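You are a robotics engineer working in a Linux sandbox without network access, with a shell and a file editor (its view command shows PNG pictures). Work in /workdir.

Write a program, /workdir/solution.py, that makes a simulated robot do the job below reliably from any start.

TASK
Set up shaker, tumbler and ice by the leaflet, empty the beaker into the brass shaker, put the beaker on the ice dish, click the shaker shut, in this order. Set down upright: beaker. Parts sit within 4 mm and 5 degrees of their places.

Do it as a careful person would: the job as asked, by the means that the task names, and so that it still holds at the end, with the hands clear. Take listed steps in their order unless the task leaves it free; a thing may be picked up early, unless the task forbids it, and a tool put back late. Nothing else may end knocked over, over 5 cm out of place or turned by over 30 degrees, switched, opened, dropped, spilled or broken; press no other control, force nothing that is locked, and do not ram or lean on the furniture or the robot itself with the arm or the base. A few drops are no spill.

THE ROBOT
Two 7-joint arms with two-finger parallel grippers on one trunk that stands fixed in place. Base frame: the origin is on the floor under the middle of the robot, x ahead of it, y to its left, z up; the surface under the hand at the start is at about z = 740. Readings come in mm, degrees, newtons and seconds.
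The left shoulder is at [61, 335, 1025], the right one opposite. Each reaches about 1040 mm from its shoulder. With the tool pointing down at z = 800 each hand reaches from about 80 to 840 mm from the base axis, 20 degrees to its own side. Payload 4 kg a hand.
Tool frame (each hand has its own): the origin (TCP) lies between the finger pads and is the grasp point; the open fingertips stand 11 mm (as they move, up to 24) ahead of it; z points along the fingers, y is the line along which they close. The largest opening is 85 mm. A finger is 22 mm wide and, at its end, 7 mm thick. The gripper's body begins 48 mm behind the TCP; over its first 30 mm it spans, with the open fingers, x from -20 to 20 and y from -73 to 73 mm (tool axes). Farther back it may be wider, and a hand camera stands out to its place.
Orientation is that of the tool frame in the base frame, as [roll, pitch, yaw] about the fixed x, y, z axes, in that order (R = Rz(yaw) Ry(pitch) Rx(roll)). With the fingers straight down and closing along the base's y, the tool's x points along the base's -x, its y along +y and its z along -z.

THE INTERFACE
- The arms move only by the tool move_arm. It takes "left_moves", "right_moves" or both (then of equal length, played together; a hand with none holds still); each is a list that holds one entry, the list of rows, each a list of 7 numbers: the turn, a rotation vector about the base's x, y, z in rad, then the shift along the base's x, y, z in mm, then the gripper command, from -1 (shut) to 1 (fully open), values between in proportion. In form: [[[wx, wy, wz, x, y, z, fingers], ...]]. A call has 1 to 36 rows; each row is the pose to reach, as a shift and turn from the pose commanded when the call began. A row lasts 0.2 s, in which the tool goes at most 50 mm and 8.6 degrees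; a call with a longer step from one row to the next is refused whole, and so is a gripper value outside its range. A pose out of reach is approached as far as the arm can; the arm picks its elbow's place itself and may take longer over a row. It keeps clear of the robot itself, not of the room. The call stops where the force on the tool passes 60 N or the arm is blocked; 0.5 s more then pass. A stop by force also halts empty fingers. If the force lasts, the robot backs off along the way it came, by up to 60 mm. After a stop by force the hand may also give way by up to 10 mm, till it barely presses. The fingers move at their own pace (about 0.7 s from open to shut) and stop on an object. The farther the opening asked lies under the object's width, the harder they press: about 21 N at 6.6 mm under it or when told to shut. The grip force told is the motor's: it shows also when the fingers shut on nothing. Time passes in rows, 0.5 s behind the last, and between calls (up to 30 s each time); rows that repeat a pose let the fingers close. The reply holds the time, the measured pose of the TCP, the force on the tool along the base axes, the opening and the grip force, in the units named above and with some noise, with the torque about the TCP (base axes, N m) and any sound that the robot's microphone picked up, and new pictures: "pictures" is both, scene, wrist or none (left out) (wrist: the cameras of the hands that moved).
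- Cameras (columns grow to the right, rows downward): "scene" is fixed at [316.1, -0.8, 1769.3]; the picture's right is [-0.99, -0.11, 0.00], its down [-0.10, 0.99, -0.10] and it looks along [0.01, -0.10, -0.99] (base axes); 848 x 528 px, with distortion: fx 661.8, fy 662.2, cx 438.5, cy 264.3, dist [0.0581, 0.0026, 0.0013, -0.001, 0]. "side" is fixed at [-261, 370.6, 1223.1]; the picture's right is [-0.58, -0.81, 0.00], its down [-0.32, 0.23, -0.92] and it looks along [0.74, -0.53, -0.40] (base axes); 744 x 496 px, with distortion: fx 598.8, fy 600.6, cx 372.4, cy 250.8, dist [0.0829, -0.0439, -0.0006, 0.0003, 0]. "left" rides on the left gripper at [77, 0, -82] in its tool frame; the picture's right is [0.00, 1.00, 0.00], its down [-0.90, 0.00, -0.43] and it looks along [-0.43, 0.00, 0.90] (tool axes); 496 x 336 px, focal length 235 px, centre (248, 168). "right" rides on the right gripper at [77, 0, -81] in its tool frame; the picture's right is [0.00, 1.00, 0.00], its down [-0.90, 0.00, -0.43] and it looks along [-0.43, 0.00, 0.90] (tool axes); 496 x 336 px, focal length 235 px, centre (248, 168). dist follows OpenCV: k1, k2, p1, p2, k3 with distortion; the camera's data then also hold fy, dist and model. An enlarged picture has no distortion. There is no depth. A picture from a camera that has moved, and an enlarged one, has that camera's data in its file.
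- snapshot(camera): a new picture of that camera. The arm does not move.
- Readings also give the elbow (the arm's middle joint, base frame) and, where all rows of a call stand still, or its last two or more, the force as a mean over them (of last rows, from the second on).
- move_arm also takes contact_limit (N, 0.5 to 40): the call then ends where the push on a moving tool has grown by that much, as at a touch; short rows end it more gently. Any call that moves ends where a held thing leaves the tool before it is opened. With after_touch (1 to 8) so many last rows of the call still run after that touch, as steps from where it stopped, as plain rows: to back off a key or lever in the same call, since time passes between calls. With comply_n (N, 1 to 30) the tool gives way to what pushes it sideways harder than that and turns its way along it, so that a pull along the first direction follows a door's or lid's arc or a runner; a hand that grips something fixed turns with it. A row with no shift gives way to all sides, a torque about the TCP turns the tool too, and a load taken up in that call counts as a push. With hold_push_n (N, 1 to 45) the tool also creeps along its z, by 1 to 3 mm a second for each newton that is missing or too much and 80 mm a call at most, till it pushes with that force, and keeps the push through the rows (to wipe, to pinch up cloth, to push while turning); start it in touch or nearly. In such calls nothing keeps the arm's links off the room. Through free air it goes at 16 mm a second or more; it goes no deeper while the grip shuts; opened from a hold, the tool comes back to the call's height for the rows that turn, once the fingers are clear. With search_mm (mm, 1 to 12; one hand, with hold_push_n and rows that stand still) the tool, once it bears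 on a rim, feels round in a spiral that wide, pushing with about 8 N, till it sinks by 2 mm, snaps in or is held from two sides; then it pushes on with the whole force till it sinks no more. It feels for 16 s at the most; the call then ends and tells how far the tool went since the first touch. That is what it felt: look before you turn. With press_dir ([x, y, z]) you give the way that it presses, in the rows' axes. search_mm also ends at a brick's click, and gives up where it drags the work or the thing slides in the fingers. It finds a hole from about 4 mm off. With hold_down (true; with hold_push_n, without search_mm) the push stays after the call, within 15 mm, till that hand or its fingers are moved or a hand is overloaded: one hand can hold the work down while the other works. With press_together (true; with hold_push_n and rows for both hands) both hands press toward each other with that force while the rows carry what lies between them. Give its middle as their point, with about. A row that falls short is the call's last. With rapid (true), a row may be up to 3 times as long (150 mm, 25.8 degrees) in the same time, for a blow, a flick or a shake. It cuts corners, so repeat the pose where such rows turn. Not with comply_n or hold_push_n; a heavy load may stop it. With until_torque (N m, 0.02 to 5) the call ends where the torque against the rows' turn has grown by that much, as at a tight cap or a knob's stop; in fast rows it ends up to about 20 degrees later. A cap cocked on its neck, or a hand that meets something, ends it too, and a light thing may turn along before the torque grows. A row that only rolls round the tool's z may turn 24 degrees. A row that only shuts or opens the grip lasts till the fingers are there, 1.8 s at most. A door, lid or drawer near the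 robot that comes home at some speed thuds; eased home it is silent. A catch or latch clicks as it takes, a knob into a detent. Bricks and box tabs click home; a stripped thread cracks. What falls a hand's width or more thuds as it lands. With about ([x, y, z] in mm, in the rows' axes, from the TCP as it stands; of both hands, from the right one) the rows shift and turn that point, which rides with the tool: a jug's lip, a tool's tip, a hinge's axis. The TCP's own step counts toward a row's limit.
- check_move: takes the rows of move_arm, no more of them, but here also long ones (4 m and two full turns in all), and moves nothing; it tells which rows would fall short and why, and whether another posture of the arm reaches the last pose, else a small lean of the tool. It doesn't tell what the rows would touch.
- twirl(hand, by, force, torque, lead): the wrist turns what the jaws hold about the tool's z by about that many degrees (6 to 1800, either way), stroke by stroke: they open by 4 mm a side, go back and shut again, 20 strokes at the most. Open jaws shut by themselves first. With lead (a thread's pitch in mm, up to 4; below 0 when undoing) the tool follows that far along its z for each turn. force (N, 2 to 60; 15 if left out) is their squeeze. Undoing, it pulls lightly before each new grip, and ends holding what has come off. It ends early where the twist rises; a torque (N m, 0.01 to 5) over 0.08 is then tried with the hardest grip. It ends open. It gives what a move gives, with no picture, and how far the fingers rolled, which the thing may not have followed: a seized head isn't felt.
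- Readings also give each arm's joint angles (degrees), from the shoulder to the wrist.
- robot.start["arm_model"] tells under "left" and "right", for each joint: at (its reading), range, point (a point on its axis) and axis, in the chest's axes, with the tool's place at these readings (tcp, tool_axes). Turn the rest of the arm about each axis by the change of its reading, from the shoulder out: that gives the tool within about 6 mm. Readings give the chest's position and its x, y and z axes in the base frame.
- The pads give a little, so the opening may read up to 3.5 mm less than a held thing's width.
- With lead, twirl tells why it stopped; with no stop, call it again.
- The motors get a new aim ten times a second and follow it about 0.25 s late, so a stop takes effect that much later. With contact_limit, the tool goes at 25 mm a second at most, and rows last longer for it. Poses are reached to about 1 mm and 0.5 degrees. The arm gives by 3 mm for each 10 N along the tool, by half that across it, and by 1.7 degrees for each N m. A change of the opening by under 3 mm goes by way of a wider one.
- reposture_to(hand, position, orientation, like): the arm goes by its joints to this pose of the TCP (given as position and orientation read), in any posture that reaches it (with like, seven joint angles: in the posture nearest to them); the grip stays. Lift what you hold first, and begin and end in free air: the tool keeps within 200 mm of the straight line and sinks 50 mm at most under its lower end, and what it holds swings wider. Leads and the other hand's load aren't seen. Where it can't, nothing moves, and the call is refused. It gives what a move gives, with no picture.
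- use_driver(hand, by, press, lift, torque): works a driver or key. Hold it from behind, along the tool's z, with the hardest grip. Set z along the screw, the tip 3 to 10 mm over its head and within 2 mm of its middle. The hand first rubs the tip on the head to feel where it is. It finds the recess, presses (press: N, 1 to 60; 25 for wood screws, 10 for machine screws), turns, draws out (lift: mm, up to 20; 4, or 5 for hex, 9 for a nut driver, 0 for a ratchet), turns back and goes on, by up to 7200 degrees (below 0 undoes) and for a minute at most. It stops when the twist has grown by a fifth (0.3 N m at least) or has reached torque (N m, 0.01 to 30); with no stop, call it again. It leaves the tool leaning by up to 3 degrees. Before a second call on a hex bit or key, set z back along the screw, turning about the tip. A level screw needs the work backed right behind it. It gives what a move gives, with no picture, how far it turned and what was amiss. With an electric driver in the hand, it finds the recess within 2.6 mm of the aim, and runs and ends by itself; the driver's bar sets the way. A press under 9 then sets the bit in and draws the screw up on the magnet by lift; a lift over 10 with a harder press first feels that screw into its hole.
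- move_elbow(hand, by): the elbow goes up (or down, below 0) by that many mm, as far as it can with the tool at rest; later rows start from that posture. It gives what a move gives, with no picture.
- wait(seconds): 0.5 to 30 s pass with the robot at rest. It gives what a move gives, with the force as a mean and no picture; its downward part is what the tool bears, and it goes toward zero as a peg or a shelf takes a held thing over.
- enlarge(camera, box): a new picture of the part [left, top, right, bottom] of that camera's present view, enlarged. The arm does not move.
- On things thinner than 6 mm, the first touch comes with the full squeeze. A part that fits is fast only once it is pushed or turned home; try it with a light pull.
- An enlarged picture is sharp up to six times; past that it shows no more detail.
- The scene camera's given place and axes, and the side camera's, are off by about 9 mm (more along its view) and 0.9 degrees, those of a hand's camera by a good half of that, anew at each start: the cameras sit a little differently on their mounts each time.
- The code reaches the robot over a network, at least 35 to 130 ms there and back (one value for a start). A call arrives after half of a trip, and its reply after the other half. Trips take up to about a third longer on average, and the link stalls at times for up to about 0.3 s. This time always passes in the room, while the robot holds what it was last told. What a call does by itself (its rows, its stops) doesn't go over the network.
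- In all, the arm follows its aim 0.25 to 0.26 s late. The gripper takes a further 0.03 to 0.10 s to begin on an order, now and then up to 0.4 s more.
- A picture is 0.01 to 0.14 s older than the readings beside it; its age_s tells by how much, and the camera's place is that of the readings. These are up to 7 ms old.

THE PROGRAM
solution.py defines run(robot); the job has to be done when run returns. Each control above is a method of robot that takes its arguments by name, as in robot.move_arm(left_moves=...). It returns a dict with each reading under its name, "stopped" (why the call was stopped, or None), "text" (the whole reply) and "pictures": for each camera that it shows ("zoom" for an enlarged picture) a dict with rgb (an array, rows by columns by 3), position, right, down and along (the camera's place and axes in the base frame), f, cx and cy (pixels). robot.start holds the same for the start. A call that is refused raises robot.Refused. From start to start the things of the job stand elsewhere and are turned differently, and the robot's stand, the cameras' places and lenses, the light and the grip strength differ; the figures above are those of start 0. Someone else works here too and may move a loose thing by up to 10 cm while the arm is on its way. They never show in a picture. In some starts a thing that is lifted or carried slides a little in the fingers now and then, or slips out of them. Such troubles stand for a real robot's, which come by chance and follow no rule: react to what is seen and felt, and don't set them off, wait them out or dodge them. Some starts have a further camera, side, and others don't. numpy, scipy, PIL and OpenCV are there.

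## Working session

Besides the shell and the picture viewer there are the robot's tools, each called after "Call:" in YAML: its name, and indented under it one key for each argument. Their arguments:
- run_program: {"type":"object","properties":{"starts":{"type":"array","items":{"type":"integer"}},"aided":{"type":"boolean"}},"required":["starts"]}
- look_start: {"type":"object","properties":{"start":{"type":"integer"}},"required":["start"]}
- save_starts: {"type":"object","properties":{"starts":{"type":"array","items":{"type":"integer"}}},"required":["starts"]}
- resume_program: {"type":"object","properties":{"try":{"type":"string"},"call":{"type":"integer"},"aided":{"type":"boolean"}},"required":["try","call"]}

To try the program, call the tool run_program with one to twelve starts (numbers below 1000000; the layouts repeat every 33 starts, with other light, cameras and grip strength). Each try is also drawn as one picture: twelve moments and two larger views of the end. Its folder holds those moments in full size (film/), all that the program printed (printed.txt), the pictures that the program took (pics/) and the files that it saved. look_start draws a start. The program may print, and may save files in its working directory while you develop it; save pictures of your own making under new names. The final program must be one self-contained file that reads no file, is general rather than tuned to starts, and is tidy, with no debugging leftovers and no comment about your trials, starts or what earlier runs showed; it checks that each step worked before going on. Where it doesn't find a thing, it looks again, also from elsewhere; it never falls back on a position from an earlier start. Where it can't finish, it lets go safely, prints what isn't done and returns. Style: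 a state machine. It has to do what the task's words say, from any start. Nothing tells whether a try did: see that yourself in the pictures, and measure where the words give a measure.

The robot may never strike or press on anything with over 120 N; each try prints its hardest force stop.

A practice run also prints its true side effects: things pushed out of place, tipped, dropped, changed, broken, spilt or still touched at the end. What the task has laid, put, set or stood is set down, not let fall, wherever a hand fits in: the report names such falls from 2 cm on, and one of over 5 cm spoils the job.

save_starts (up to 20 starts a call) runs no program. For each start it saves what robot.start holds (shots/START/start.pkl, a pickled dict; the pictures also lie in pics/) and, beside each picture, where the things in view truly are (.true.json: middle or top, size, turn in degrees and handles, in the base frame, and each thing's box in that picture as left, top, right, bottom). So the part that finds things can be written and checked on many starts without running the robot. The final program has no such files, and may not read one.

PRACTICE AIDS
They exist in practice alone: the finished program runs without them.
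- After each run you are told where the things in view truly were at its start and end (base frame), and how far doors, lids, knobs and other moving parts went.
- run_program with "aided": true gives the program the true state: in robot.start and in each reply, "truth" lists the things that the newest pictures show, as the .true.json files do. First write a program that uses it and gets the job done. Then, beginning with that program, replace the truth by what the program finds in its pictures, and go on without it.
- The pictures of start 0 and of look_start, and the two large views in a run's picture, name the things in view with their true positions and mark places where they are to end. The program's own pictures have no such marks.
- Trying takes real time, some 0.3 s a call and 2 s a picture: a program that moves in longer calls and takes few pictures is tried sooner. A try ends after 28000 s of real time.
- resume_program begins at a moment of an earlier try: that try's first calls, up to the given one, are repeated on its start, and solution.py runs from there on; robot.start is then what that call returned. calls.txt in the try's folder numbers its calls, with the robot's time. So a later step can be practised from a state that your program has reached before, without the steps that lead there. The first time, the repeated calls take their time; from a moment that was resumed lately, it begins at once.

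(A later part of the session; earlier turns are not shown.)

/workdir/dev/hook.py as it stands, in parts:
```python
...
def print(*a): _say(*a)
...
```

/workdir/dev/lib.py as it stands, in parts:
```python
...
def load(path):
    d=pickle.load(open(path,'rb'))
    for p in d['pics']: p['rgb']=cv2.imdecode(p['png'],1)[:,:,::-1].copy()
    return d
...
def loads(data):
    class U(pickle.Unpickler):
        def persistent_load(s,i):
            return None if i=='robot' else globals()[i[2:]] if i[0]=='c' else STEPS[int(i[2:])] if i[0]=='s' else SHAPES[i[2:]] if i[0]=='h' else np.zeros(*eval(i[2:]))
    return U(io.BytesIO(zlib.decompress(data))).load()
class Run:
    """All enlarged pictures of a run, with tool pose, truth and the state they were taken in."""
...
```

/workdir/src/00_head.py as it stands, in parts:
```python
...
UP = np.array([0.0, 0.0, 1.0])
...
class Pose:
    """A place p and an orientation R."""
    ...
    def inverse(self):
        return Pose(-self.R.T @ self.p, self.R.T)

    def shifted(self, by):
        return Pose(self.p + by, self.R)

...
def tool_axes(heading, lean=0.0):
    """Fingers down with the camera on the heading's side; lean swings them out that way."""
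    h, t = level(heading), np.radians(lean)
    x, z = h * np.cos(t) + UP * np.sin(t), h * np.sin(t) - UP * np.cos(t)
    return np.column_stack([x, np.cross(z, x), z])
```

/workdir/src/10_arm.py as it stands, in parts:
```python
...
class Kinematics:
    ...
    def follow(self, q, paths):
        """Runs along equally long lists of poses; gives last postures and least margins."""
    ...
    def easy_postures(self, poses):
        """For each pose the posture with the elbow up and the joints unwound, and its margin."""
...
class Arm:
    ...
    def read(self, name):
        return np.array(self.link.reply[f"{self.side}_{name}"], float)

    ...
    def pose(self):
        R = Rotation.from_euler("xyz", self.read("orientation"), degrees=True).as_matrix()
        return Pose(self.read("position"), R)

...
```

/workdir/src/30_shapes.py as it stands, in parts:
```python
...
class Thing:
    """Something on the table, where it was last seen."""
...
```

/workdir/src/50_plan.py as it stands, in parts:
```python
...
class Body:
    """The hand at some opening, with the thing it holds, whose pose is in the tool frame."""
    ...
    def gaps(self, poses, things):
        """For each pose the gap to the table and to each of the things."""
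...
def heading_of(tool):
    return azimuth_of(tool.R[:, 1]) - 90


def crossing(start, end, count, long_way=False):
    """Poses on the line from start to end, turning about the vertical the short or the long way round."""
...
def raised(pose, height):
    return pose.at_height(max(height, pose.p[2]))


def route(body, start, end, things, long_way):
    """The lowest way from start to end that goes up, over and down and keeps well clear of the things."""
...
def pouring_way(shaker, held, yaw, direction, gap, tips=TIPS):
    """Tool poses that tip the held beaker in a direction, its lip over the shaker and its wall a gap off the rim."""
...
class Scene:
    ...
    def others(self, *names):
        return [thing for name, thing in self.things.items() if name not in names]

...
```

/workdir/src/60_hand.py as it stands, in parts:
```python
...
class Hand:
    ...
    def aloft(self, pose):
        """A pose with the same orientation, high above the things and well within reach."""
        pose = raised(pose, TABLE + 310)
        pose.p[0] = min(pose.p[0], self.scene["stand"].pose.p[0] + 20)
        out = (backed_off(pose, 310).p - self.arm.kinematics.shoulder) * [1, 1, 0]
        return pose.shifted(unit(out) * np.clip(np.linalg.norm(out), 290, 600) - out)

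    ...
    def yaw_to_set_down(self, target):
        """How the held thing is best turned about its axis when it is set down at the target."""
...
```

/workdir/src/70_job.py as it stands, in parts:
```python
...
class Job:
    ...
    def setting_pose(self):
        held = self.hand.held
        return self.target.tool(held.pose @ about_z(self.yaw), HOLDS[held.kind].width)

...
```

View /workdir/v/a.png

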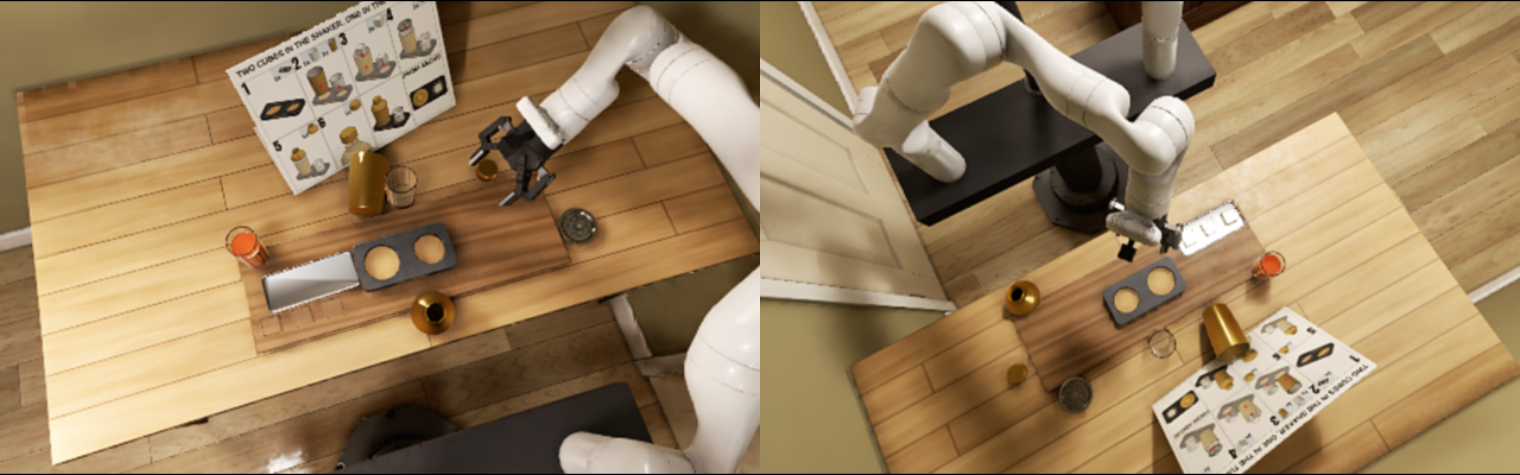

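```bash
cd /workdir && grep "^Trouble\|^The .* not\|thud\|REFUSED" runs/016_start{3,5,12,23,24,26,29}/log.txt | grep -v "caught on" | cut -c10-190 | uniq -c; sed -n '/choose beaker/,/Done: the beaker/p' runs/016_start29/log.txt | cut -c1-150 | head -24;  grep -B1 "look_again\|stock" runs/016_start26/log.txt | head -8 | cut -c1-420
```

```text
      1 start5/log.txt:Trouble at 'carry': the tumbler slipped out of the fingers
      7 start26/log.txt:Trouble at 'pour': there is no way to pour from this grip
      2 start29/log.txt:Trouble at 'pour': there is no clear way
      1 start29/log.txt:Trouble at 'grasp': the lid slipped out of the fingers
      1 start29/log.txt:   REFUSED reposture_to it found no way there; nothing moved
      1 start29/log.txt:Trouble at 'look_again': the arm finds no way there
      1 start29/log.txt:Trouble at 'grasp': the cap slipped out of the fingers
[346s #234] choose beaker left grip [ 0.  0. 62.] head 60 lean 65
  #237 hover True 0.71 moved [ 0.9  0.7 -0. ] err[-0.1  1.1 -0.5] t0/0
  #242 held 0.76 w55.7 prior err[0.3 1.  1.5] t0/0 fit err[-0.9  0.5 -1.1] t0/0
  pour (80.00050254530643, 230, 38)
Trouble at 'pour': there is no clear way
  #247 held 0.76 w55.7 prior err[-0.3  1.2 -0.8] t0/0 fit err[-0.2  1.  -1.1] t0/0
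   #250 stopped in row 11 (left hand): TOUCH's line, as far along as t [] [507.6 142.9 813.9] [-0.6  0.6 -2.7] 55.7
  #250 down [ 0.6 -0.  -1. ] head 60
[387s #270] stock stand 1.00 [ 418. -169.  760.] t0 | leaflet 0.60 [ 701. -163.  806.] t0 | dish 0.75 [342.  19. 755.] t0 | lid 0.51 [ 280. -324.  774
[387s #270] choose beaker left grip [ 0.  0. 62.] head 60 lean 65
   reposture left
  #274 hover True 0.71 moved [ 0.3  0.2 -0. ] err[-0.5  0.8 -0.5] t0/0
  #279 held 0.76 w55.6 prior err[0.3 0.7 0.2] t0/0 fit err[-0.3  1.2 -0.8] t0/0
  pour (80.00114956130042, 230, 38)
Trouble at 'pour': there is no clear way
  #284 held 0.76 w55.6 prior err[-0.3  1.4 -1. ] t0/1 fit err[-0.7  0.9 -1.1] t0/1
   #287 stopped in row 10 (left hand): TOUCH's line, as far along as t [] [507.9 141.9 812.5] [-0.1 -0.4 -3.2] 55.6
  #287 down [ 0.4  0.1 -0.6] head 61
[438s #307] stock stand 1.00 [ 418. -169.  760.] t0 | leaflet 0.60 [ 701. -163.  806.] t0 | dish 0.75 [342.  19. 755.] t0 | lid 0.51 [ 280. -324.  774
[438s #307] choose beaker left grip [ 0.  0. 62.] head 75 lean 65
  #310 hover True 0.71 moved [-0.   0.3 -0. ] err[-0.8  1.  -0.5] t0/0
  #315 held 0.73 w55.1 prior err[ 0.7  1.8 -2.1] t0/0 fit err[-0.4  0.1 -1.5] t1/0
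  pour (-15.000813529770824, -30, 38)
  #319 held 0.73 w55.1 prior err[-0.4  0.1 -1.3] t0/1 fit err[-0.1  0.4 -1.3] t0/1
calib left [0.9 1.6 0.6] [0.4 0.3 0.1] [367.   29.9 750. ] 89.98
[82s #80] stock stand 1.00 [367.  30. 760.] t0 | leaflet 0.47 [666.  32. 806.] t0 | dish 0.73 [332. 270. 755.] t0 | shaker 0.52 [517. 188. 799.] t0 | beaker 0.62 [458. 327. 805.] t0 | lid 0.52 [ 229. -120.  773.] t9 | strainer 0.67 [ 412. -309.  761.] t15 | tumbler 0.69 [492. -10. 782.] t14 | cap 0.49 [ 503. -134.  752.] t0 | cube 1 0.58 [344. 223. 773.] t0 | cube 2 0.54 [304. 259. 775.] t12
   reposture right
[142s #131] stock stand 1.00 [367.  30. 760.] t0 | leaflet 0.47 [666.  32. 806.] t0 | dish 0.73 [332. 270. 755.] t0 | shaker 0.52 [517. 188. 799.] t0 | beaker 0.62 [458. 327. 805.] t0 | lid 0.52 [ 229. -120.  773.] t9 | strainer 0.67 [ 412. -309.  761.] t15 | tumbler 0.69 [492. -10. 782.] t14 | cap 0.49 [ 503. -134.  752.] t0 | cube 1 0.58 [344. 223. 773.] t0 | cube 2 0.54 [304. 259. 775.] t12 | cube 3 0.54 [303. 320
--
  #279 down [ 0.2 -0.8 -0.6] head 74
[406s #299] stock stand 1.00 [367.  30. 760.] t0 | leaflet 0.47 [666.  32. 806.] t0 | dish 0.73 [332. 270. 755.] t0 | lid 0.52 [ 229. -120.  773.] t9 | strainer 0.67 [ 412. -309.  761.] t15 | cap 0.49 [ 503. -134.  752.] t0 | beaker 0.68 [452. 327. 805.] t0
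--
```

```bash
cd /workdir && cat > /tmp/a.py <<'E'
exec(open('/workdir/dev/lib.py').read())
r=Run('016_start26'); j=loads([c for c in r.ck if c[1]=='pour'][0][3]); self=j.hand
print(self.arm.joints, self.arm.kinematics.low,self.arm.kinematics.high)
held, shaker, kinematics = self.held, self.scene["shaker"], self.arm.kinematics
own = heading_of(held.pose.inverse())
for hand in (j.left,j.right):
  kinematics=hand.arm.kinematics
  print(hand.arm.side)
  for aside in (0,-45,45,-90,90,135,-135):
    H=range(0,360,20); ways=[pouring_way(shaker,held,h-own,h+aside,38) for h in H]
    q,m0=kinematics.easy_postures([w[0] for w in ways]); q2,m=kinematics.follow(q,ways)
    line=f'{aside:5d} easy '+' '.join(f'{min(a,b):4.0f}' for a,b in zip(m,m0))
    print(line)
    if hand is self:
        start = raised(self.arm.aim, ways[0][0].p[2]); q2,m=kinematics.follow(self.arm.joints,[crossing(start,w[0],4)+w for w in ways]); print('      from '+' '.join(f'{a:4.0f}' for a in m))
        print('      gap  '+' '.join(f'{min(Body(56).gaps(w,self.scene.others()).min(),99):4.0f}' for w in ways))
print([ (r_[2]['text'][:100]) for r_ in r.L['log'][268:275] if r_[0]=='check_move'])
E
python3 /tmp/a.py
```

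```text
[-59.   79.4 -61.   84.    6.6  76.4 113.6] [-175. -126. -175.    2. -175. -117. -175.] [175. 126. 175. 145. 175. 117. 175.]
left
    0 easy  -32    0  -13  -28  -51 -194 -530 -409 -568 -202  -39  -16    0    1  -21 -178 -579 -202
      from  -32    0  -13  -28  -51 -127  -97 -156 -154 -170 -187 -215 -231 -377 -703 -780 -609 -202
      gap  -152 -152 -152 -152 -152 -152 -152 -152 -152 -152 -152 -152 -152 -152 -152 -152 -152 -152
  -45 easy  -91    7   21   20   11  -30 -155 -274 -1115 -432  -98  -50    0  -61 -135 -243 -474 -479
      from  -91    7   21   20   11 -101 -148 -196 -170 -178 -181 -182 -204 -235 -421 -521 -582 -479
      gap   -74  -74  -74  -74  -74  -74  -74  -74  -74  -74  -74  -74  -74  -74  -74  -74  -74  -74
   45 easy -148  -72  -18  -64 -113 -412 -1233 -697 -164  -39   13   21   21    8  -78 -477 -488 -380
      from -148  -72  -18  -64 -113 -151  -83 -180 -183 -214 -238 -260 -265 -870 -844 -700 -488 -380
      gap   -74  -74  -74  -74  -74  -74  -74  -74  -74  -74  -74  -74  -74  -74  -74  -74  -74  -74
  -90 easy -469 -151    2   18   30  -29 -174 -254 -540 -1031    6    0  -22  -34  -41 -124 -370 -454
      from -469 -151    2   18   30  -20 -193 -250 -219 -212 -203 -184 -197 -367 -361 -366 -370 -454
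      gap     8  -13   -2    8    8    8    8    8    8    8    8    8    8    8    8    8    8    8
   90 easy  -48  -42  -29  -14    3 -932 -504 -783 -145  -34   22   18    3 -132 -466 -534 -370 -132
      from  -48  -42  -29  -14    3  -45 -180 -221 -240 -272 -285 -294 -290 -681 -563 -462 -370 -133
      gap   -12    8    8    8    8    8    8    8    8    8    8    8    8    8    8    8    8   -4
  135 easy  -68    8 -108 -176  -76    2 -301 -322 -155  -20  -15  -91  -93  -21  -40 -332 -324 -294
      from  -68    8 -108 -176  -77    1  -88 -272 -298 -308 -296 -289 -285 -287 -193 -339 -328 -294
      gap    27   27   27   27   27   27   27   27   27   27   27   27   27   27   27   27   27   27
 -135 easy  -50  -13  -89  -95  -21    0 -182 -275  -77 -220  -71 -176 -124    2  -57 -308 -342 -319
      from  -50  -13  -89  -95  -21    1 -212 -286 -271 -263 -244 -217 -213 -360 -382 -339 -329 -323
      gap    27   27   27   27   27   27   27   27   27   27   27   27   27   27   27   27   27   27
right
    0 easy  -59 -310 -518 -1139 -408 -134    2    2    1  -32 -130  -15  -29 -183  -71   -8    0    0
  -45 easy -346 -470 -727 -1134 -1119 -251    5   21   22   18    8    3    5 -1041 -321  -61 -136 -249
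   45 easy -119 -374 -600 -630 -409 -292 -219 -124  -38 -222 -865    9    3    3   14   20   23   10
  -90 easy -169 -304 -387 -833 -1102 -1119 -303    0   19   25   17  -21  -21 -347   11   -7  -28  -60
   90 easy -386 -584 -411 -397 -370 -184  -60  -32    0 -639 -398 -154   -6    5   19   24    6 -268
  135 easy -217 -330 -412 -397 -415 -211  -21    6    6    4    8    4  -70    2 -113 -303 -338 -302
 -135 easy -182 -330 -425 -406 -414 -233 -309 -345 -318 -267    3  -37  -42    9    6    4    5    7
['every row is in reach']
```

```bash
cd /workdir && sed -i 's/return azimuth_of(tool.R\[:, 1\]) - 90/return azimuth_of(tool.R[:, 1]) + 90/' src/50_plan.py && cat > /tmp/a.py <<'E'
exec(open('/workdir/dev/lib.py').read())
r=Run('016_start30'); j=loads([c for c in r.ck if c[0]==197][0][3]); h=j.hand; K=h.arm.kinematics
j.yaw=h.yaw_to_set_down(j.target); goal=j.setting_pose().shifted(j.target.lift*UP)
print(h.arm.aim.p,heading_of(h.arm.aim),h.arm.joints,'->',goal.p,heading_of(goal),K.easy_postures([goal]))
for lw in (0,1):
    way=route(h.body,h.arm.aim,goal,h.scene.others(),lw); print(way and (way[0].p,K.follow(h.arm.joints,[way])))
print([(i+1,x[0],x[2] if isinstance(x[2],str) else x[2]['text'][:200] if x[0]=='check_move' else x[2].get('right_position'),x[1].get('position')) for i,x in enumerate(r.L['log']) if 196<=i<201])
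print(h.aloft(h.arm.aim).p,h.aloft(goal).p,K.easy_postures([h.aloft(goal)]))
shaker=Thing('shaker',Pose([420,-22,758]))
for lean,height in ((65,62),(65,50),(65,42),(78,50),(52,56)):
  held=Thing('beaker',Pose(UP*height,tool_axes(0,lean)).inverse()); out=[]
  for aside in (0,30,45,60,75,90):
    out.append(next(gap for gap in range(10,70,2) if Body(56).gaps(pouring_way(shaker,held,0,aside,gap),[shaker])[:,1].min()>7))
  print(lean,height,out,Body(85).gaps([Pose(UP*(740+height),tool_axes(0,lean))],[]))
E
python3 /tmp/a.py; python3 - <<'E'
import cv2,glob,numpy as np
ims=[cv2.imread(sorted(glob.glob(f'/workdir/runs/016_start{s}/film/*.png'))[-1]) for s in (3,5,12,23,24,29)]
ims=[cv2.resize(i[i.shape[0]//5:-i.shape[0]//5,i.shape[1]//4:-i.shape[1]//4],(500,375)) for i in ims]
cv2.imwrite('/workdir/v/a.png',np.vstack([np.hstack(ims[:3]),np.hstack(ims[3:])]))
E
```

```text
[554.39 145.18 828.01] 89.3965646749216 [-129.5  -66.5 -147.8   37.4  -29.7   81.1   58.1] -> [617.36 -72.8  896.45] 90.03072037414543 (array([[22.24, 48.73, -5.46, 59.49,  4.31, 71.96, 62.85]]), array([45.04]))
(array([554.39, 145.18, 948.01]), (array([[-134.87,  -58.61, -120.  ,   58.43,  -47.94,   84.78,   92.71]]), array([5.77])))
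(array([554.39, 145.18, 948.01]), (array([[-130.98,  -71.54,  -84.83,   56.63,  -77.01,  104.17, -175.  ]]), array([-456.9])))
[(197, 'move_arm', [554.9, 145.9, 827.7], None), (198, 'move_arm', [493.4, 85.5, 1048.9], None), (199, 'reposture_to', 'it found no way there; nothing moved', [605.9775064433403, -78.16748846097977, 1050.0]), (200, 'move_arm', [492.8, 85.1, 1089.9], None), (201, 'move_arm', [493.0, 85.3, 1089.7], None)]
[ 492.99   85.19 1050.  ] [ 605.98  -78.17 1050.  ] (array([[23.26, 43.35, -3.95, 41.6 ,  2.72, 95.11, 64.14]]), array([21.89]))
65 62 [10, 10, 20, 22, 26, 38] [[47.4]]
65 50 [10, 10, 18, 20, 22, 36] [[35.4]]
65 42 [10, 10, 20, 20, 22, 36] [[27.4]]
78 50 [10, 12, 14, 22, 22, 34] [[9.17]]
52 56 [10, 12, 20, 26, 32, 42] [[40.59]]
```

View /workdir/v/a.png

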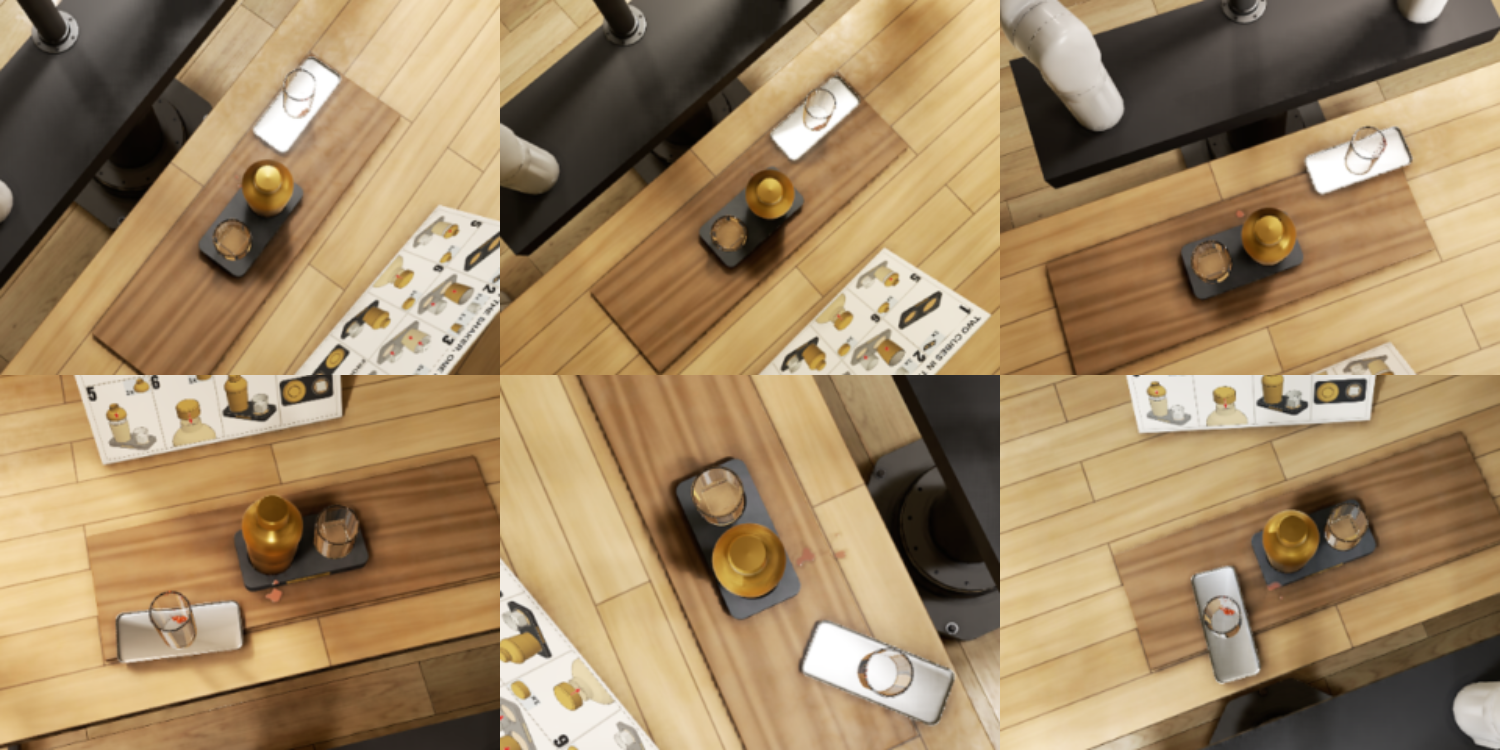

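```bash
cd /workdir && sed -n '/choose lid/,$p' runs/016_start29/log.txt | grep -v "reposture" | sed 's/stand 1.00.*dish [^|]*|//' | cut -c1-190 | head -22; echo; sed -n '/choose tumbler/,/Done: the tumb/p' runs/016_start5/log.txt | sed 's/stand 1.00.*dish [^|]*|//'| cut -c1-400 | sed -n 3,8p; cat > /tmp/a.py <<'E'
exec(open('/workdir/dev/lib.py').read())
for s,name,lo,hi in ((29,'lid',360,445),(29,'cap',466,556),(5,'tumbler',118,150)):
    L=pickle.load(open(f'runs/016_start{s}/log.pkl','rb'))['log']; last=None
    for i in range(lo,hi):
        r=L[i][2]
        if isinstance(r,dict):
            for t in r.get('truth',[]):
                if name in t['name'] and (t['centre'],t['tilt'])!=last: last=(t['centre'],t['tilt']); print(s,name,i+1,last)
L=pickle.load(open(f'runs/016_start29/log.pkl','rb'))['log']
for i in range(366,372): r=L[i][2]; print(i+1,L[i][0],r.get('right_position'),r.get('right_grip_width'),r.get('right_grasp_force'),r.get('stopped'))
E
python3 /tmp/a.py
```

```text
[561s #363] choose lid right grip [ 3.6  0.  63.5] head -180 lean 7
  #366 hover True 0.47 moved [-0.6  0.2 -0. ] err[-1.   0.8 -1.4] t8/8
Trouble at 'grasp': the lid slipped out of the fingers
   check: right hand would fall short: row 7, 8, 9, 10 (row 7: the arm would meet the robot's body; short by 20.0 mm and 7.0 degrees; no clear posture reaches t
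Trouble at 'look_again': the arm finds no way there
[613s #432] stock  cap 0.52 [ 296. -224.  756.] t17 | lid 0.44 [ 277. -321.  774.] t9
[625s #434] choose lid right grip [ 3.5  0.9 63.5] head -165 lean 6
  #437 hover True 0.46 moved [-1.1 -1.2 -0. ] err[-1.6 -0.1 -0.2] t9/7
  #444 held 0.59 w40.0 prior err[-1.9 -0.3 -1.2] t0/1 fit err[-1.7  0.6 -1.4] t2/1
   #447 stopped in row 10 (right hand): TOUCH's line, as far along as  [] [ 419.1 -121.4  939.5] [-0.5  0.5 -1.4] 40.0
  #447 down [1.4 0.8 8.9] head -165
Trouble at 'let_down': the lid caught on something above its place
  #451 held 0.59 w40.0 prior err[-1.5  0.5 -1.7] t0/1 fit err[-1.9  0.2 -1.6] t1/1
   #454 stopped in row 13 (right hand): TOUCH's line, as far along as  [] [ 417.  -122.3  931. ] [-1.3 -0.1 -0.6] 40.0
  #454 down [-0.1  0.1  0.5] head -165
   #455 stopped in row 13 (right hand): TOUCH's line, as far along as  ['heard: snap'] [ 417.3 -121.9  929.8] [-0.9  0.3  1.1] 40.0
[676s #465]  check 0.43 off [ 0.9  0.8 -0. ] err[ 0.4  0.3 -0.2] t0/0 free 0.58 err[ 0.9  0.6 -2.6] t0/0
Done: the lid clicked on
[683s #467] choose cap left grip [ 0.  0. 32.] head -194 lean 17
  #470 hover True 0.59 moved [-0.6 -1.5 -0. ] err[-0.4 -0.1 -1.8] t17/16
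   #474 stopped in row 1 (left hand): the held thing left the tool; the commanded pose is now the  [] [ 290.  -226.4  799.9] [ 0.7 -0.6  0.4] 0.2
Trouble at 'grasp': the cap slipped out of the fingers

   #125 stopped in row 11 (right hand): the held thing left the tool; the commanded pose is now th [] [ 417.  -124.5  838.8] [-0.6  0.3 -0.3] 0.0
Trouble at 'carry': the tumbler slipped out of the fingers
[216s #145] stock  beaker 0.62 [486. 256. 804.] t1 | lid 0.49 [ 544. -158.  775.] t9 | strainer 0.57 [ 543. -412.  760.] t11 | cap 0.53 [ 413. -400.  759.] t2 | cube 1 0.52 [355.  96. 773.] t0 | cube 2 0.50 [354. 158. 772.] t0 | cube 3 0.51 [354. 219. 772.] t0 | tumbler 0.45 [ 459. -165.  805.] t0
[216s #145] choose tumbler right grip [ 0.  0. 47.] head -210 lean 0
  #148 hover True 0.67 moved [0.2 0.3 0. ] err[-0.6  0.9 -0.5] t0/0
  #155 held 0.73 w65.0 prior err[-0.   0.4 -0.8] t0/0 fit err[-0.6  2.1 -1.5] t1/0
29 lid 361 ([280.0, -324.0, 775.0], 8)
29 lid 369 ([280.0, -323.0, 775.0], 8)
29 lid 370 ([277.0, -321.0, 774.0], 7)
29 lid 440 ([277.0, -321.0, 775.0], 7)
29 lid 441 ([277.0, -320.0, 802.0], 8)
29 lid 442 ([277.0, -320.0, 801.0], 7)
29 lid 443 ([416.0, -122.0, 945.0], 1)
29 lid 445 ([417.0, -123.0, 946.0], 0)
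29 cap 467 ([296.0, -225.0, 758.0], 16)
29 cap 473 ([295.0, -227.0, 758.0], 15)
29 cap 474 ([290.0, -223.0, 757.0], 13)
29 cap 553 ([289.0, -223.0, 783.0], 13)
29 cap 554 ([289.0, -223.0, 782.0], 13)
29 cap 555 ([414.0, -121.0, 958.0], 0)
5 tumbler 119 ([573.0, -270.0, 776.0], 0)
5 tumbler 123 ([573.0, -270.0, 783.0], 0)
5 tumbler 124 ([573.0, -269.0, 783.0], 0)
5 tumbler 125 ([460.0, -166.0, 806.0], 0)
367 move_arm [284.8, -322.1, 865.2] 62.1 0.1 None
368 move_arm [277.2, -321.9, 807.6] 62.1 0.0 None
369 move_arm [277.1, -322.0, 807.9] 39.7 34.1 None
370 move_arm [277.4, -321.9, 832.8] 0.1 16.9 None
371 move_arm [277.5, -321.9, 832.7] 62.7 0.1 None
372 move_arm [285.4, -320.4, 903.0] 62.7 0.0 None
```

```bash
cd /workdir && wc -l src/*.py dev/*.py && cat build.sh && ls runs | tail -30
```

```text
   118 src/00_head.py
   189 src/10_arm.py
   237 src/20_view.py
   285 src/30_shapes.py
   261 src/40_find.py
   152 src/50_plan.py
   227 src/60_hand.py
   386 src/70_job.py
    36 dev/base.py
   101 dev/hook.py
    80 dev/lib.py
     5 dev/mkp.py
     8 dev/res.py
    10 dev/show.py
    11 dev/t1.py
    13 dev/t10.py
    26 dev/t11.py
    13 dev/t12.py
     7 dev/t13.py
    18 dev/t14.py
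    29 dev/t15.py
    30 dev/t16.py
    30 dev/t2.py
     5 dev/t3.py
    15 dev/t4.py
    70 dev/t5.py
    25 dev/t6.py
    23 dev/t7.py
     7 dev/t8.py
    19 dev/t9.py
    11 dev/t_kin.py
    37 dev/x1.py
    21 dev/x2.py
    60 dev/x3.py
    41 dev/x4.py
    33 dev/xb.py
    34 dev/xp.py
  2673 total

Beaker goal follows the dish (centre of its floor). Truth 'yaw' of a tilted shaker is not its axis azimuth. Shaker inside is dark grey.
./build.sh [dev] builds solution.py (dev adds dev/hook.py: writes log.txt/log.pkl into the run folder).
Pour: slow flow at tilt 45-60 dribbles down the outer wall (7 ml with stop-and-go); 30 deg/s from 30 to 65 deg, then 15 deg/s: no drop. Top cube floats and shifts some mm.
#!/bin/sh
cd /workdir; cat src/*.py > solution.py
if [ "$1" = dev ]; then cat dev/hook.py >> solution.py; fi
python3 -c "import ast;ast.parse(open('solution.py').read())" && wc -l solution.py
003_start31
004_start31
005_start21
006_start30
006_start6
007_start33
007_start45
007_start56
007_start63
008_start7
010_start23
011_start33
011_start9
012_start9
013_start9
014_start9
015_start9
016_start12
016_start16
016_start17
016_start22
016_start23
016_start24
016_start26
016_start29
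016_start3
016_start30
016_start5
016_start8
```

```bash
cd /workdir && cat src/00_head.py src/10_arm.py
```

```text
"""Sets up a cocktail shaker by its leaflet, fills it from the beaker and clicks it shut.

Lengths are in mm, angles in degrees, forces in N; places are in the robot's base frame.
"""
from itertools import product

import cv2
import numpy as np
from scipy.spatial.transform import Rotation

UP = np.array([0.0, 0.0, 1.0])
HANDS = ("left", "right")
TABLE = 740.0
FULL_OPENING = 85.0


class Trouble(Exception):
    """A step did not work out."""


# ---------------------------------------------------------------- geometry

def unit(v):
    v = np.asarray(v, float)
    return v / np.maximum(np.linalg.norm(v, axis=-1, keepdims=True), 1e-12)


def level(azimuth):
    """The level unit vector at this azimuth."""
    a = np.radians(azimuth)
    return np.array([np.cos(a), np.sin(a), 0.0])


def azimuth_of(v):
    return float(np.degrees(np.arctan2(v[1], v[0])))


def angle_between(a, b):
    return float(np.degrees(np.arccos(np.clip(unit(a) @ unit(b), -1, 1))))


def wrap(angle, period=360.0):
    return (angle + period / 2) % period - period / 2


def turn(axis, angle):
    return Rotation.from_rotvec(unit(axis) * np.radians(angle)).as_matrix()


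def rotvec(R):
    return Rotation.from_matrix(R).as_rotvec()


def swing(a, b):
    """The least turn that takes direction a to direction b."""
    axis = np.cross(a, b)
    if np.linalg.norm(axis) < 1e-9:
        return np.eye(3) if np.dot(a, b) > 0 else turn(np.cross(a, [0.3, 0.5, 0.8]), 180)
    return turn(axis, angle_between(a, b))


class Pose:
    """A place p and an orientation R."""

    def __init__(self, p=(0, 0, 0), R=None):
        self.p = np.array(p, float)
        self.R = np.eye(3) if R is None else np.array(R, float)

    def __matmul__(self, other):
        return Pose(self.p + self.R @ other.p, self.R @ other.R)

    def __call__(self, points):
        return np.asarray(points, float) @ self.R.T + self.p

    def local(self, points):
        return (np.asarray(points, float) - self.p) @ self.R

    def inverse(self):
        return Pose(-self.R.T @ self.p, self.R.T)

    def shifted(self, by):
        return Pose(self.p + by, self.R)

    def at_height(self, z):
        return Pose([self.p[0], self.p[1], z], self.R)

    def turned(self, R, about):
        return Pose(about + R @ (self.p - about), R @ self.R)

    def towards(self, other, part):
        step = Rotation.from_rotvec(part * rotvec(other.R @ self.R.T)).as_matrix()
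        return Pose(self.p + part * (other.p - self.p), step @ self.R)

    def gap(self, other):
        """Distance and angle to the other pose."""
        angle = np.degrees(np.linalg.norm(rotvec(other.R @ self.R.T)))
        return float(np.linalg.norm(other.p - self.p)), float(angle)

    @property
    def axis(self):
        return self.R[:, 2]

    @property
    def tilt(self):
        return angle_between(self.axis, UP)

    @property
    def yaw(self):
        return azimuth_of(self.R[:, 0])


def tool_axes(heading, lean=0.0):
    """Fingers down with the camera on the heading's side; lean swings them out that way."""
    h, t = level(heading), np.radians(lean)
    x, z = h * np.cos(t) + UP * np.sin(t), h * np.sin(t) - UP * np.cos(t)
    return np.column_stack([x, np.cross(z, x), z])


# ---------------------------------------------------------------- the arms

class Kinematics:
    """One arm's joints, worked out for many postures at once."""

    EASY = np.array([0.0, 15.0, 0.0, 85.0, 0.0, 80.0, 0.0])

    def __init__(self, model, chest):
        self.at = np.array(model["at"], float)
        self.low, self.high = np.array(model["range"], float).T
        self.points = np.array(model["point"], float) + chest
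        self.axes = unit(model["axis"])
        self.tcp = np.array(model["tcp"], float) + chest
        self.tool = np.array(model["tool_axes"], float).T
        self.cross = np.array([np.cross(np.eye(3), a) for a in self.axes])
        self.shoulder = self.points[1]

    def forward(self, q):
        """Tool places, tool axes, joint points and joint axes."""
        d = np.radians(q - self.at)
        R, t = np.tile(np.eye(3), (len(q), 1, 1)), np.zeros((len(q), 3))
        points, axes = [], []
        for i, K in enumerate(self.cross):
            points.append(R @ self.points[i] + t)
            axes.append(R @ self.axes[i])
            s, c = np.sin(d[:, i, None, None]), np.cos(d[:, i, None, None])
            R = R @ (np.eye(3) + s * K + (1 - c) * (K @ K))
            t = points[-1] - R @ self.points[i]
        return R @ self.tcp + t, R @ self.tool, np.stack(points, 1), np.stack(axes, 1)

    def solve(self, q, p, R, rounds):
        """Postures near q for the tool poses (p, R), and by how much they miss."""
        middle, half = (self.high + self.low) / 2, (self.high - self.low) / 2
        for k in range(rounds + 1):
            tcp, tool, points, axes = self.forward(q)
            twist = Rotation.from_matrix(R @ tool.transpose(0, 2, 1)).as_rotvec()
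            error = np.hstack([(p - tcp) / 300, twist])
            if k == rounds:
                return q, 300 * np.linalg.norm(error, axis=1)
            lever = np.cross(axes, tcp[:, None] - points) / 300
            J = np.concatenate([lever, axes], 2).transpose(0, 2, 1)
            Jt = J.transpose(0, 2, 1)
            pull = -0.4 * ((q - middle) / half) ** 5
            pull[:, :3] += np.cross(axes[:, :3], points[:, 3:4] - points[:, :3])[:, :, 2] / 3000
            rest = error - (J @ pull[:, :, None])[:, :, 0]
            step = pull + (Jt @ np.linalg.solve(J @ Jt + 4e-4 * np.eye(6), rest[:, :, None]))[:, :, 0]
            step /= np.maximum(1, np.abs(step).max(1, keepdims=True) / 0.35)
            q = np.clip(q + np.degrees(step), self.low, self.high)

    def margin(self, q, miss):
        """Degrees left to the nearest joint's end; below zero where the pose is missed."""
        room = np.minimum(q - self.low, self.high - q)
        room[:, 3] = np.minimum(q[:, 3] - 14, 2 * (self.high[3] - q[:, 3]))
        room[:, 5] = np.minimum(room[:, 5], np.abs(q[:, 5]) + 3)
        return np.where(miss < 6, room.min(1), -miss)

    def follow(self, q, paths):
        """Runs along equally long lists of poses; gives last postures and least margins."""
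        q = np.broadcast_to(q, (len(paths), 7)).astype(float)
        least = np.full(len(paths), np.inf)
        p0, R0 = self.forward(q)[:2]
        for k in range(len(paths[0])):
            p1, R1 = np.array([a[k].p for a in paths]), np.array([a[k].R for a in paths])
            twist = Rotation.from_matrix(R1 @ R0.transpose(0, 2, 1)).as_rotvec()
            far = max(np.linalg.norm(p1 - p0, axis=1).max() / 80, np.linalg.norm(twist, axis=1).max() / 0.3)
            steps = int(far) + 1
            for part in np.arange(1, steps + 1) / steps:
                R = Rotation.from_rotvec(part * twist).as_matrix() @ R0
                q, miss = self.solve(q, p0 + part * (p1 - p0), R, 4)
                least = np.minimum(least, self.margin(q, miss))
            p0, R0 = p1, R1
        return q, least

    def easy_postures(self, poses):
        """For each pose the posture with the elbow up and the joints unwound, and its margin."""
        p, R = np.array([a.p for a in poses]), np.array([a.R for a in poses])
        q = np.tile(self.EASY, (len(poses), 1))
        out = p - 310 * R[:, :, 2] - self.shoulder
        q[:, 0] = np.clip(np.degrees(np.arctan2(out[:, 1], out[:, 0])), -110, 110) * self.axes[0, 2]
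        q, miss = self.solve(q, p, R, 30)
        return q, self.margin(q, miss)


class Arm:
    """Moves one arm through poses given in the base frame."""

    def __init__(self, link, side):
        self.link, self.side = link, side
        self.sign = 1 if side == "left" else -1
        start = link.robot.start
        self.kinematics = Kinematics(start["arm_model"][side], np.array(start["chest position"], float))
        self.aim = self.pose
        self.opening = FULL_OPENING

    def read(self, name):
        return np.array(self.link.reply[f"{self.side}_{name}"], float)

    @property
    def pose(self):
        R = Rotation.from_euler("xyz", self.read("orientation"), degrees=True).as_matrix()
        return Pose(self.read("position"), R)

    @property
    def joints(self):
        return self.read("joint angles")

    @property
    def width(self):
        return float(self.read("grip_width"))

    @property
    def force(self):
        return self.read("wrist_force")

    def outward(self, point):
        """The azimuth at which the point lies from the shoulder."""
        return azimuth_of(point - self.kinematics.shoulder)

    def allowing_for_sag(self, pose):
        """What to aim at so that the tool gets to the pose, going by how it misses its present aim."""
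        return Pose(pose.p + self.aim.p - self.pose.p, self.aim.R @ self.pose.R.T @ pose.R)

    def rows(self, poses):
        fingers = float(np.clip(2 * self.opening / FULL_OPENING - 1, -1, 1))
        rows = [[*map(float, rotvec(a.R @ self.aim.R.T)), *map(float, a.p - self.aim.p), fingers] for a in poses]
        return {f"{self.side}_moves": [rows]}

    def reaches(self, poses):
        """Whether the robot itself finds all these poses in reach, one after the other."""
        return "every row is in reach" in self.link.robot.check_move(**self.rows(poses))["text"]

    def play(self, poses, **options):
        """One call with a row for each pose; tells why it stopped, if it did."""
        stopped = self.link.call("move_arm", **self.rows(poses), **options)["stopped"]
        distance, angle = self.pose.gap(poses[-1])
        if distance > (20 if "contact_limit" in options else 8) or angle > 4:
            stopped = stopped or "the arm fell short"
        self.aim = self.pose if stopped else poses[-1]
        return stopped

    def move(self, *way, speed=220.0, spin=40.0, gently=False, rest=0, **options):
        """Goes along straight lines through the poses; gently, it eases in and out."""
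        corners = [self.aim, *way]
        gaps = np.array([a.gap(b) for a, b in zip(corners, corners[1:])])
        times = np.concatenate([[0], np.cumsum(np.maximum(gaps[:, 0] / speed, gaps[:, 1] / spin) + 1e-6)])
        count = int(np.ceil(times[-1] / 0.2)) + (3 if gently else 0)
        pace = np.ones(count)
        if gently:
            pace = np.minimum(1, np.minimum(np.arange(1, count + 1), np.arange(count, 0, -1)) / 4)
        poses = []
        for t in times[-1] * np.cumsum(pace) / pace.sum():
            k = min(np.searchsorted(times, t), len(way)) - 1
            poses.append(corners[k].towards(corners[k + 1], min(1, (t - times[k]) / (times[k + 1] - times[k]))))
        poses += [way[-1]] * rest
        for first in range(0, len(poses), 36):
            stopped = self.play(poses[first:first + 36], **options)
            if stopped:
                return stopped
        return None

    def set_fingers(self, opening):
        self.opening = opening
        self.play([self.aim])

    def reposture(self, pose, like):
        angles = Rotation.from_matrix(pose.R).as_euler("xyz", degrees=True)
        try:
            self.link.call("reposture_to", hand=self.side, position=pose.p.tolist(),
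                           orientation=angles.tolist(), like=[float(a) for a in like])
        except self.link.robot.Refused:
            return False
        self.aim = self.pose
        return self.pose.gap(pose)[0] < 10


class Link:
    """Calls the robot, keeps its newest readings and counts the clicks it hears."""

    def __init__(self, robot):
        self.robot, self.reply, self.clicks = robot, robot.start, 0

    def call(self, name, **arguments):
        reply = getattr(self.robot, name)(**arguments)
        self.reply = {**self.reply, **reply}
        sounds = [line for line in reply.get("text", "").splitlines() if "heard" in line]
        self.clicks += any("snap" in line or "click" in line for line in sounds)
        return reply
```

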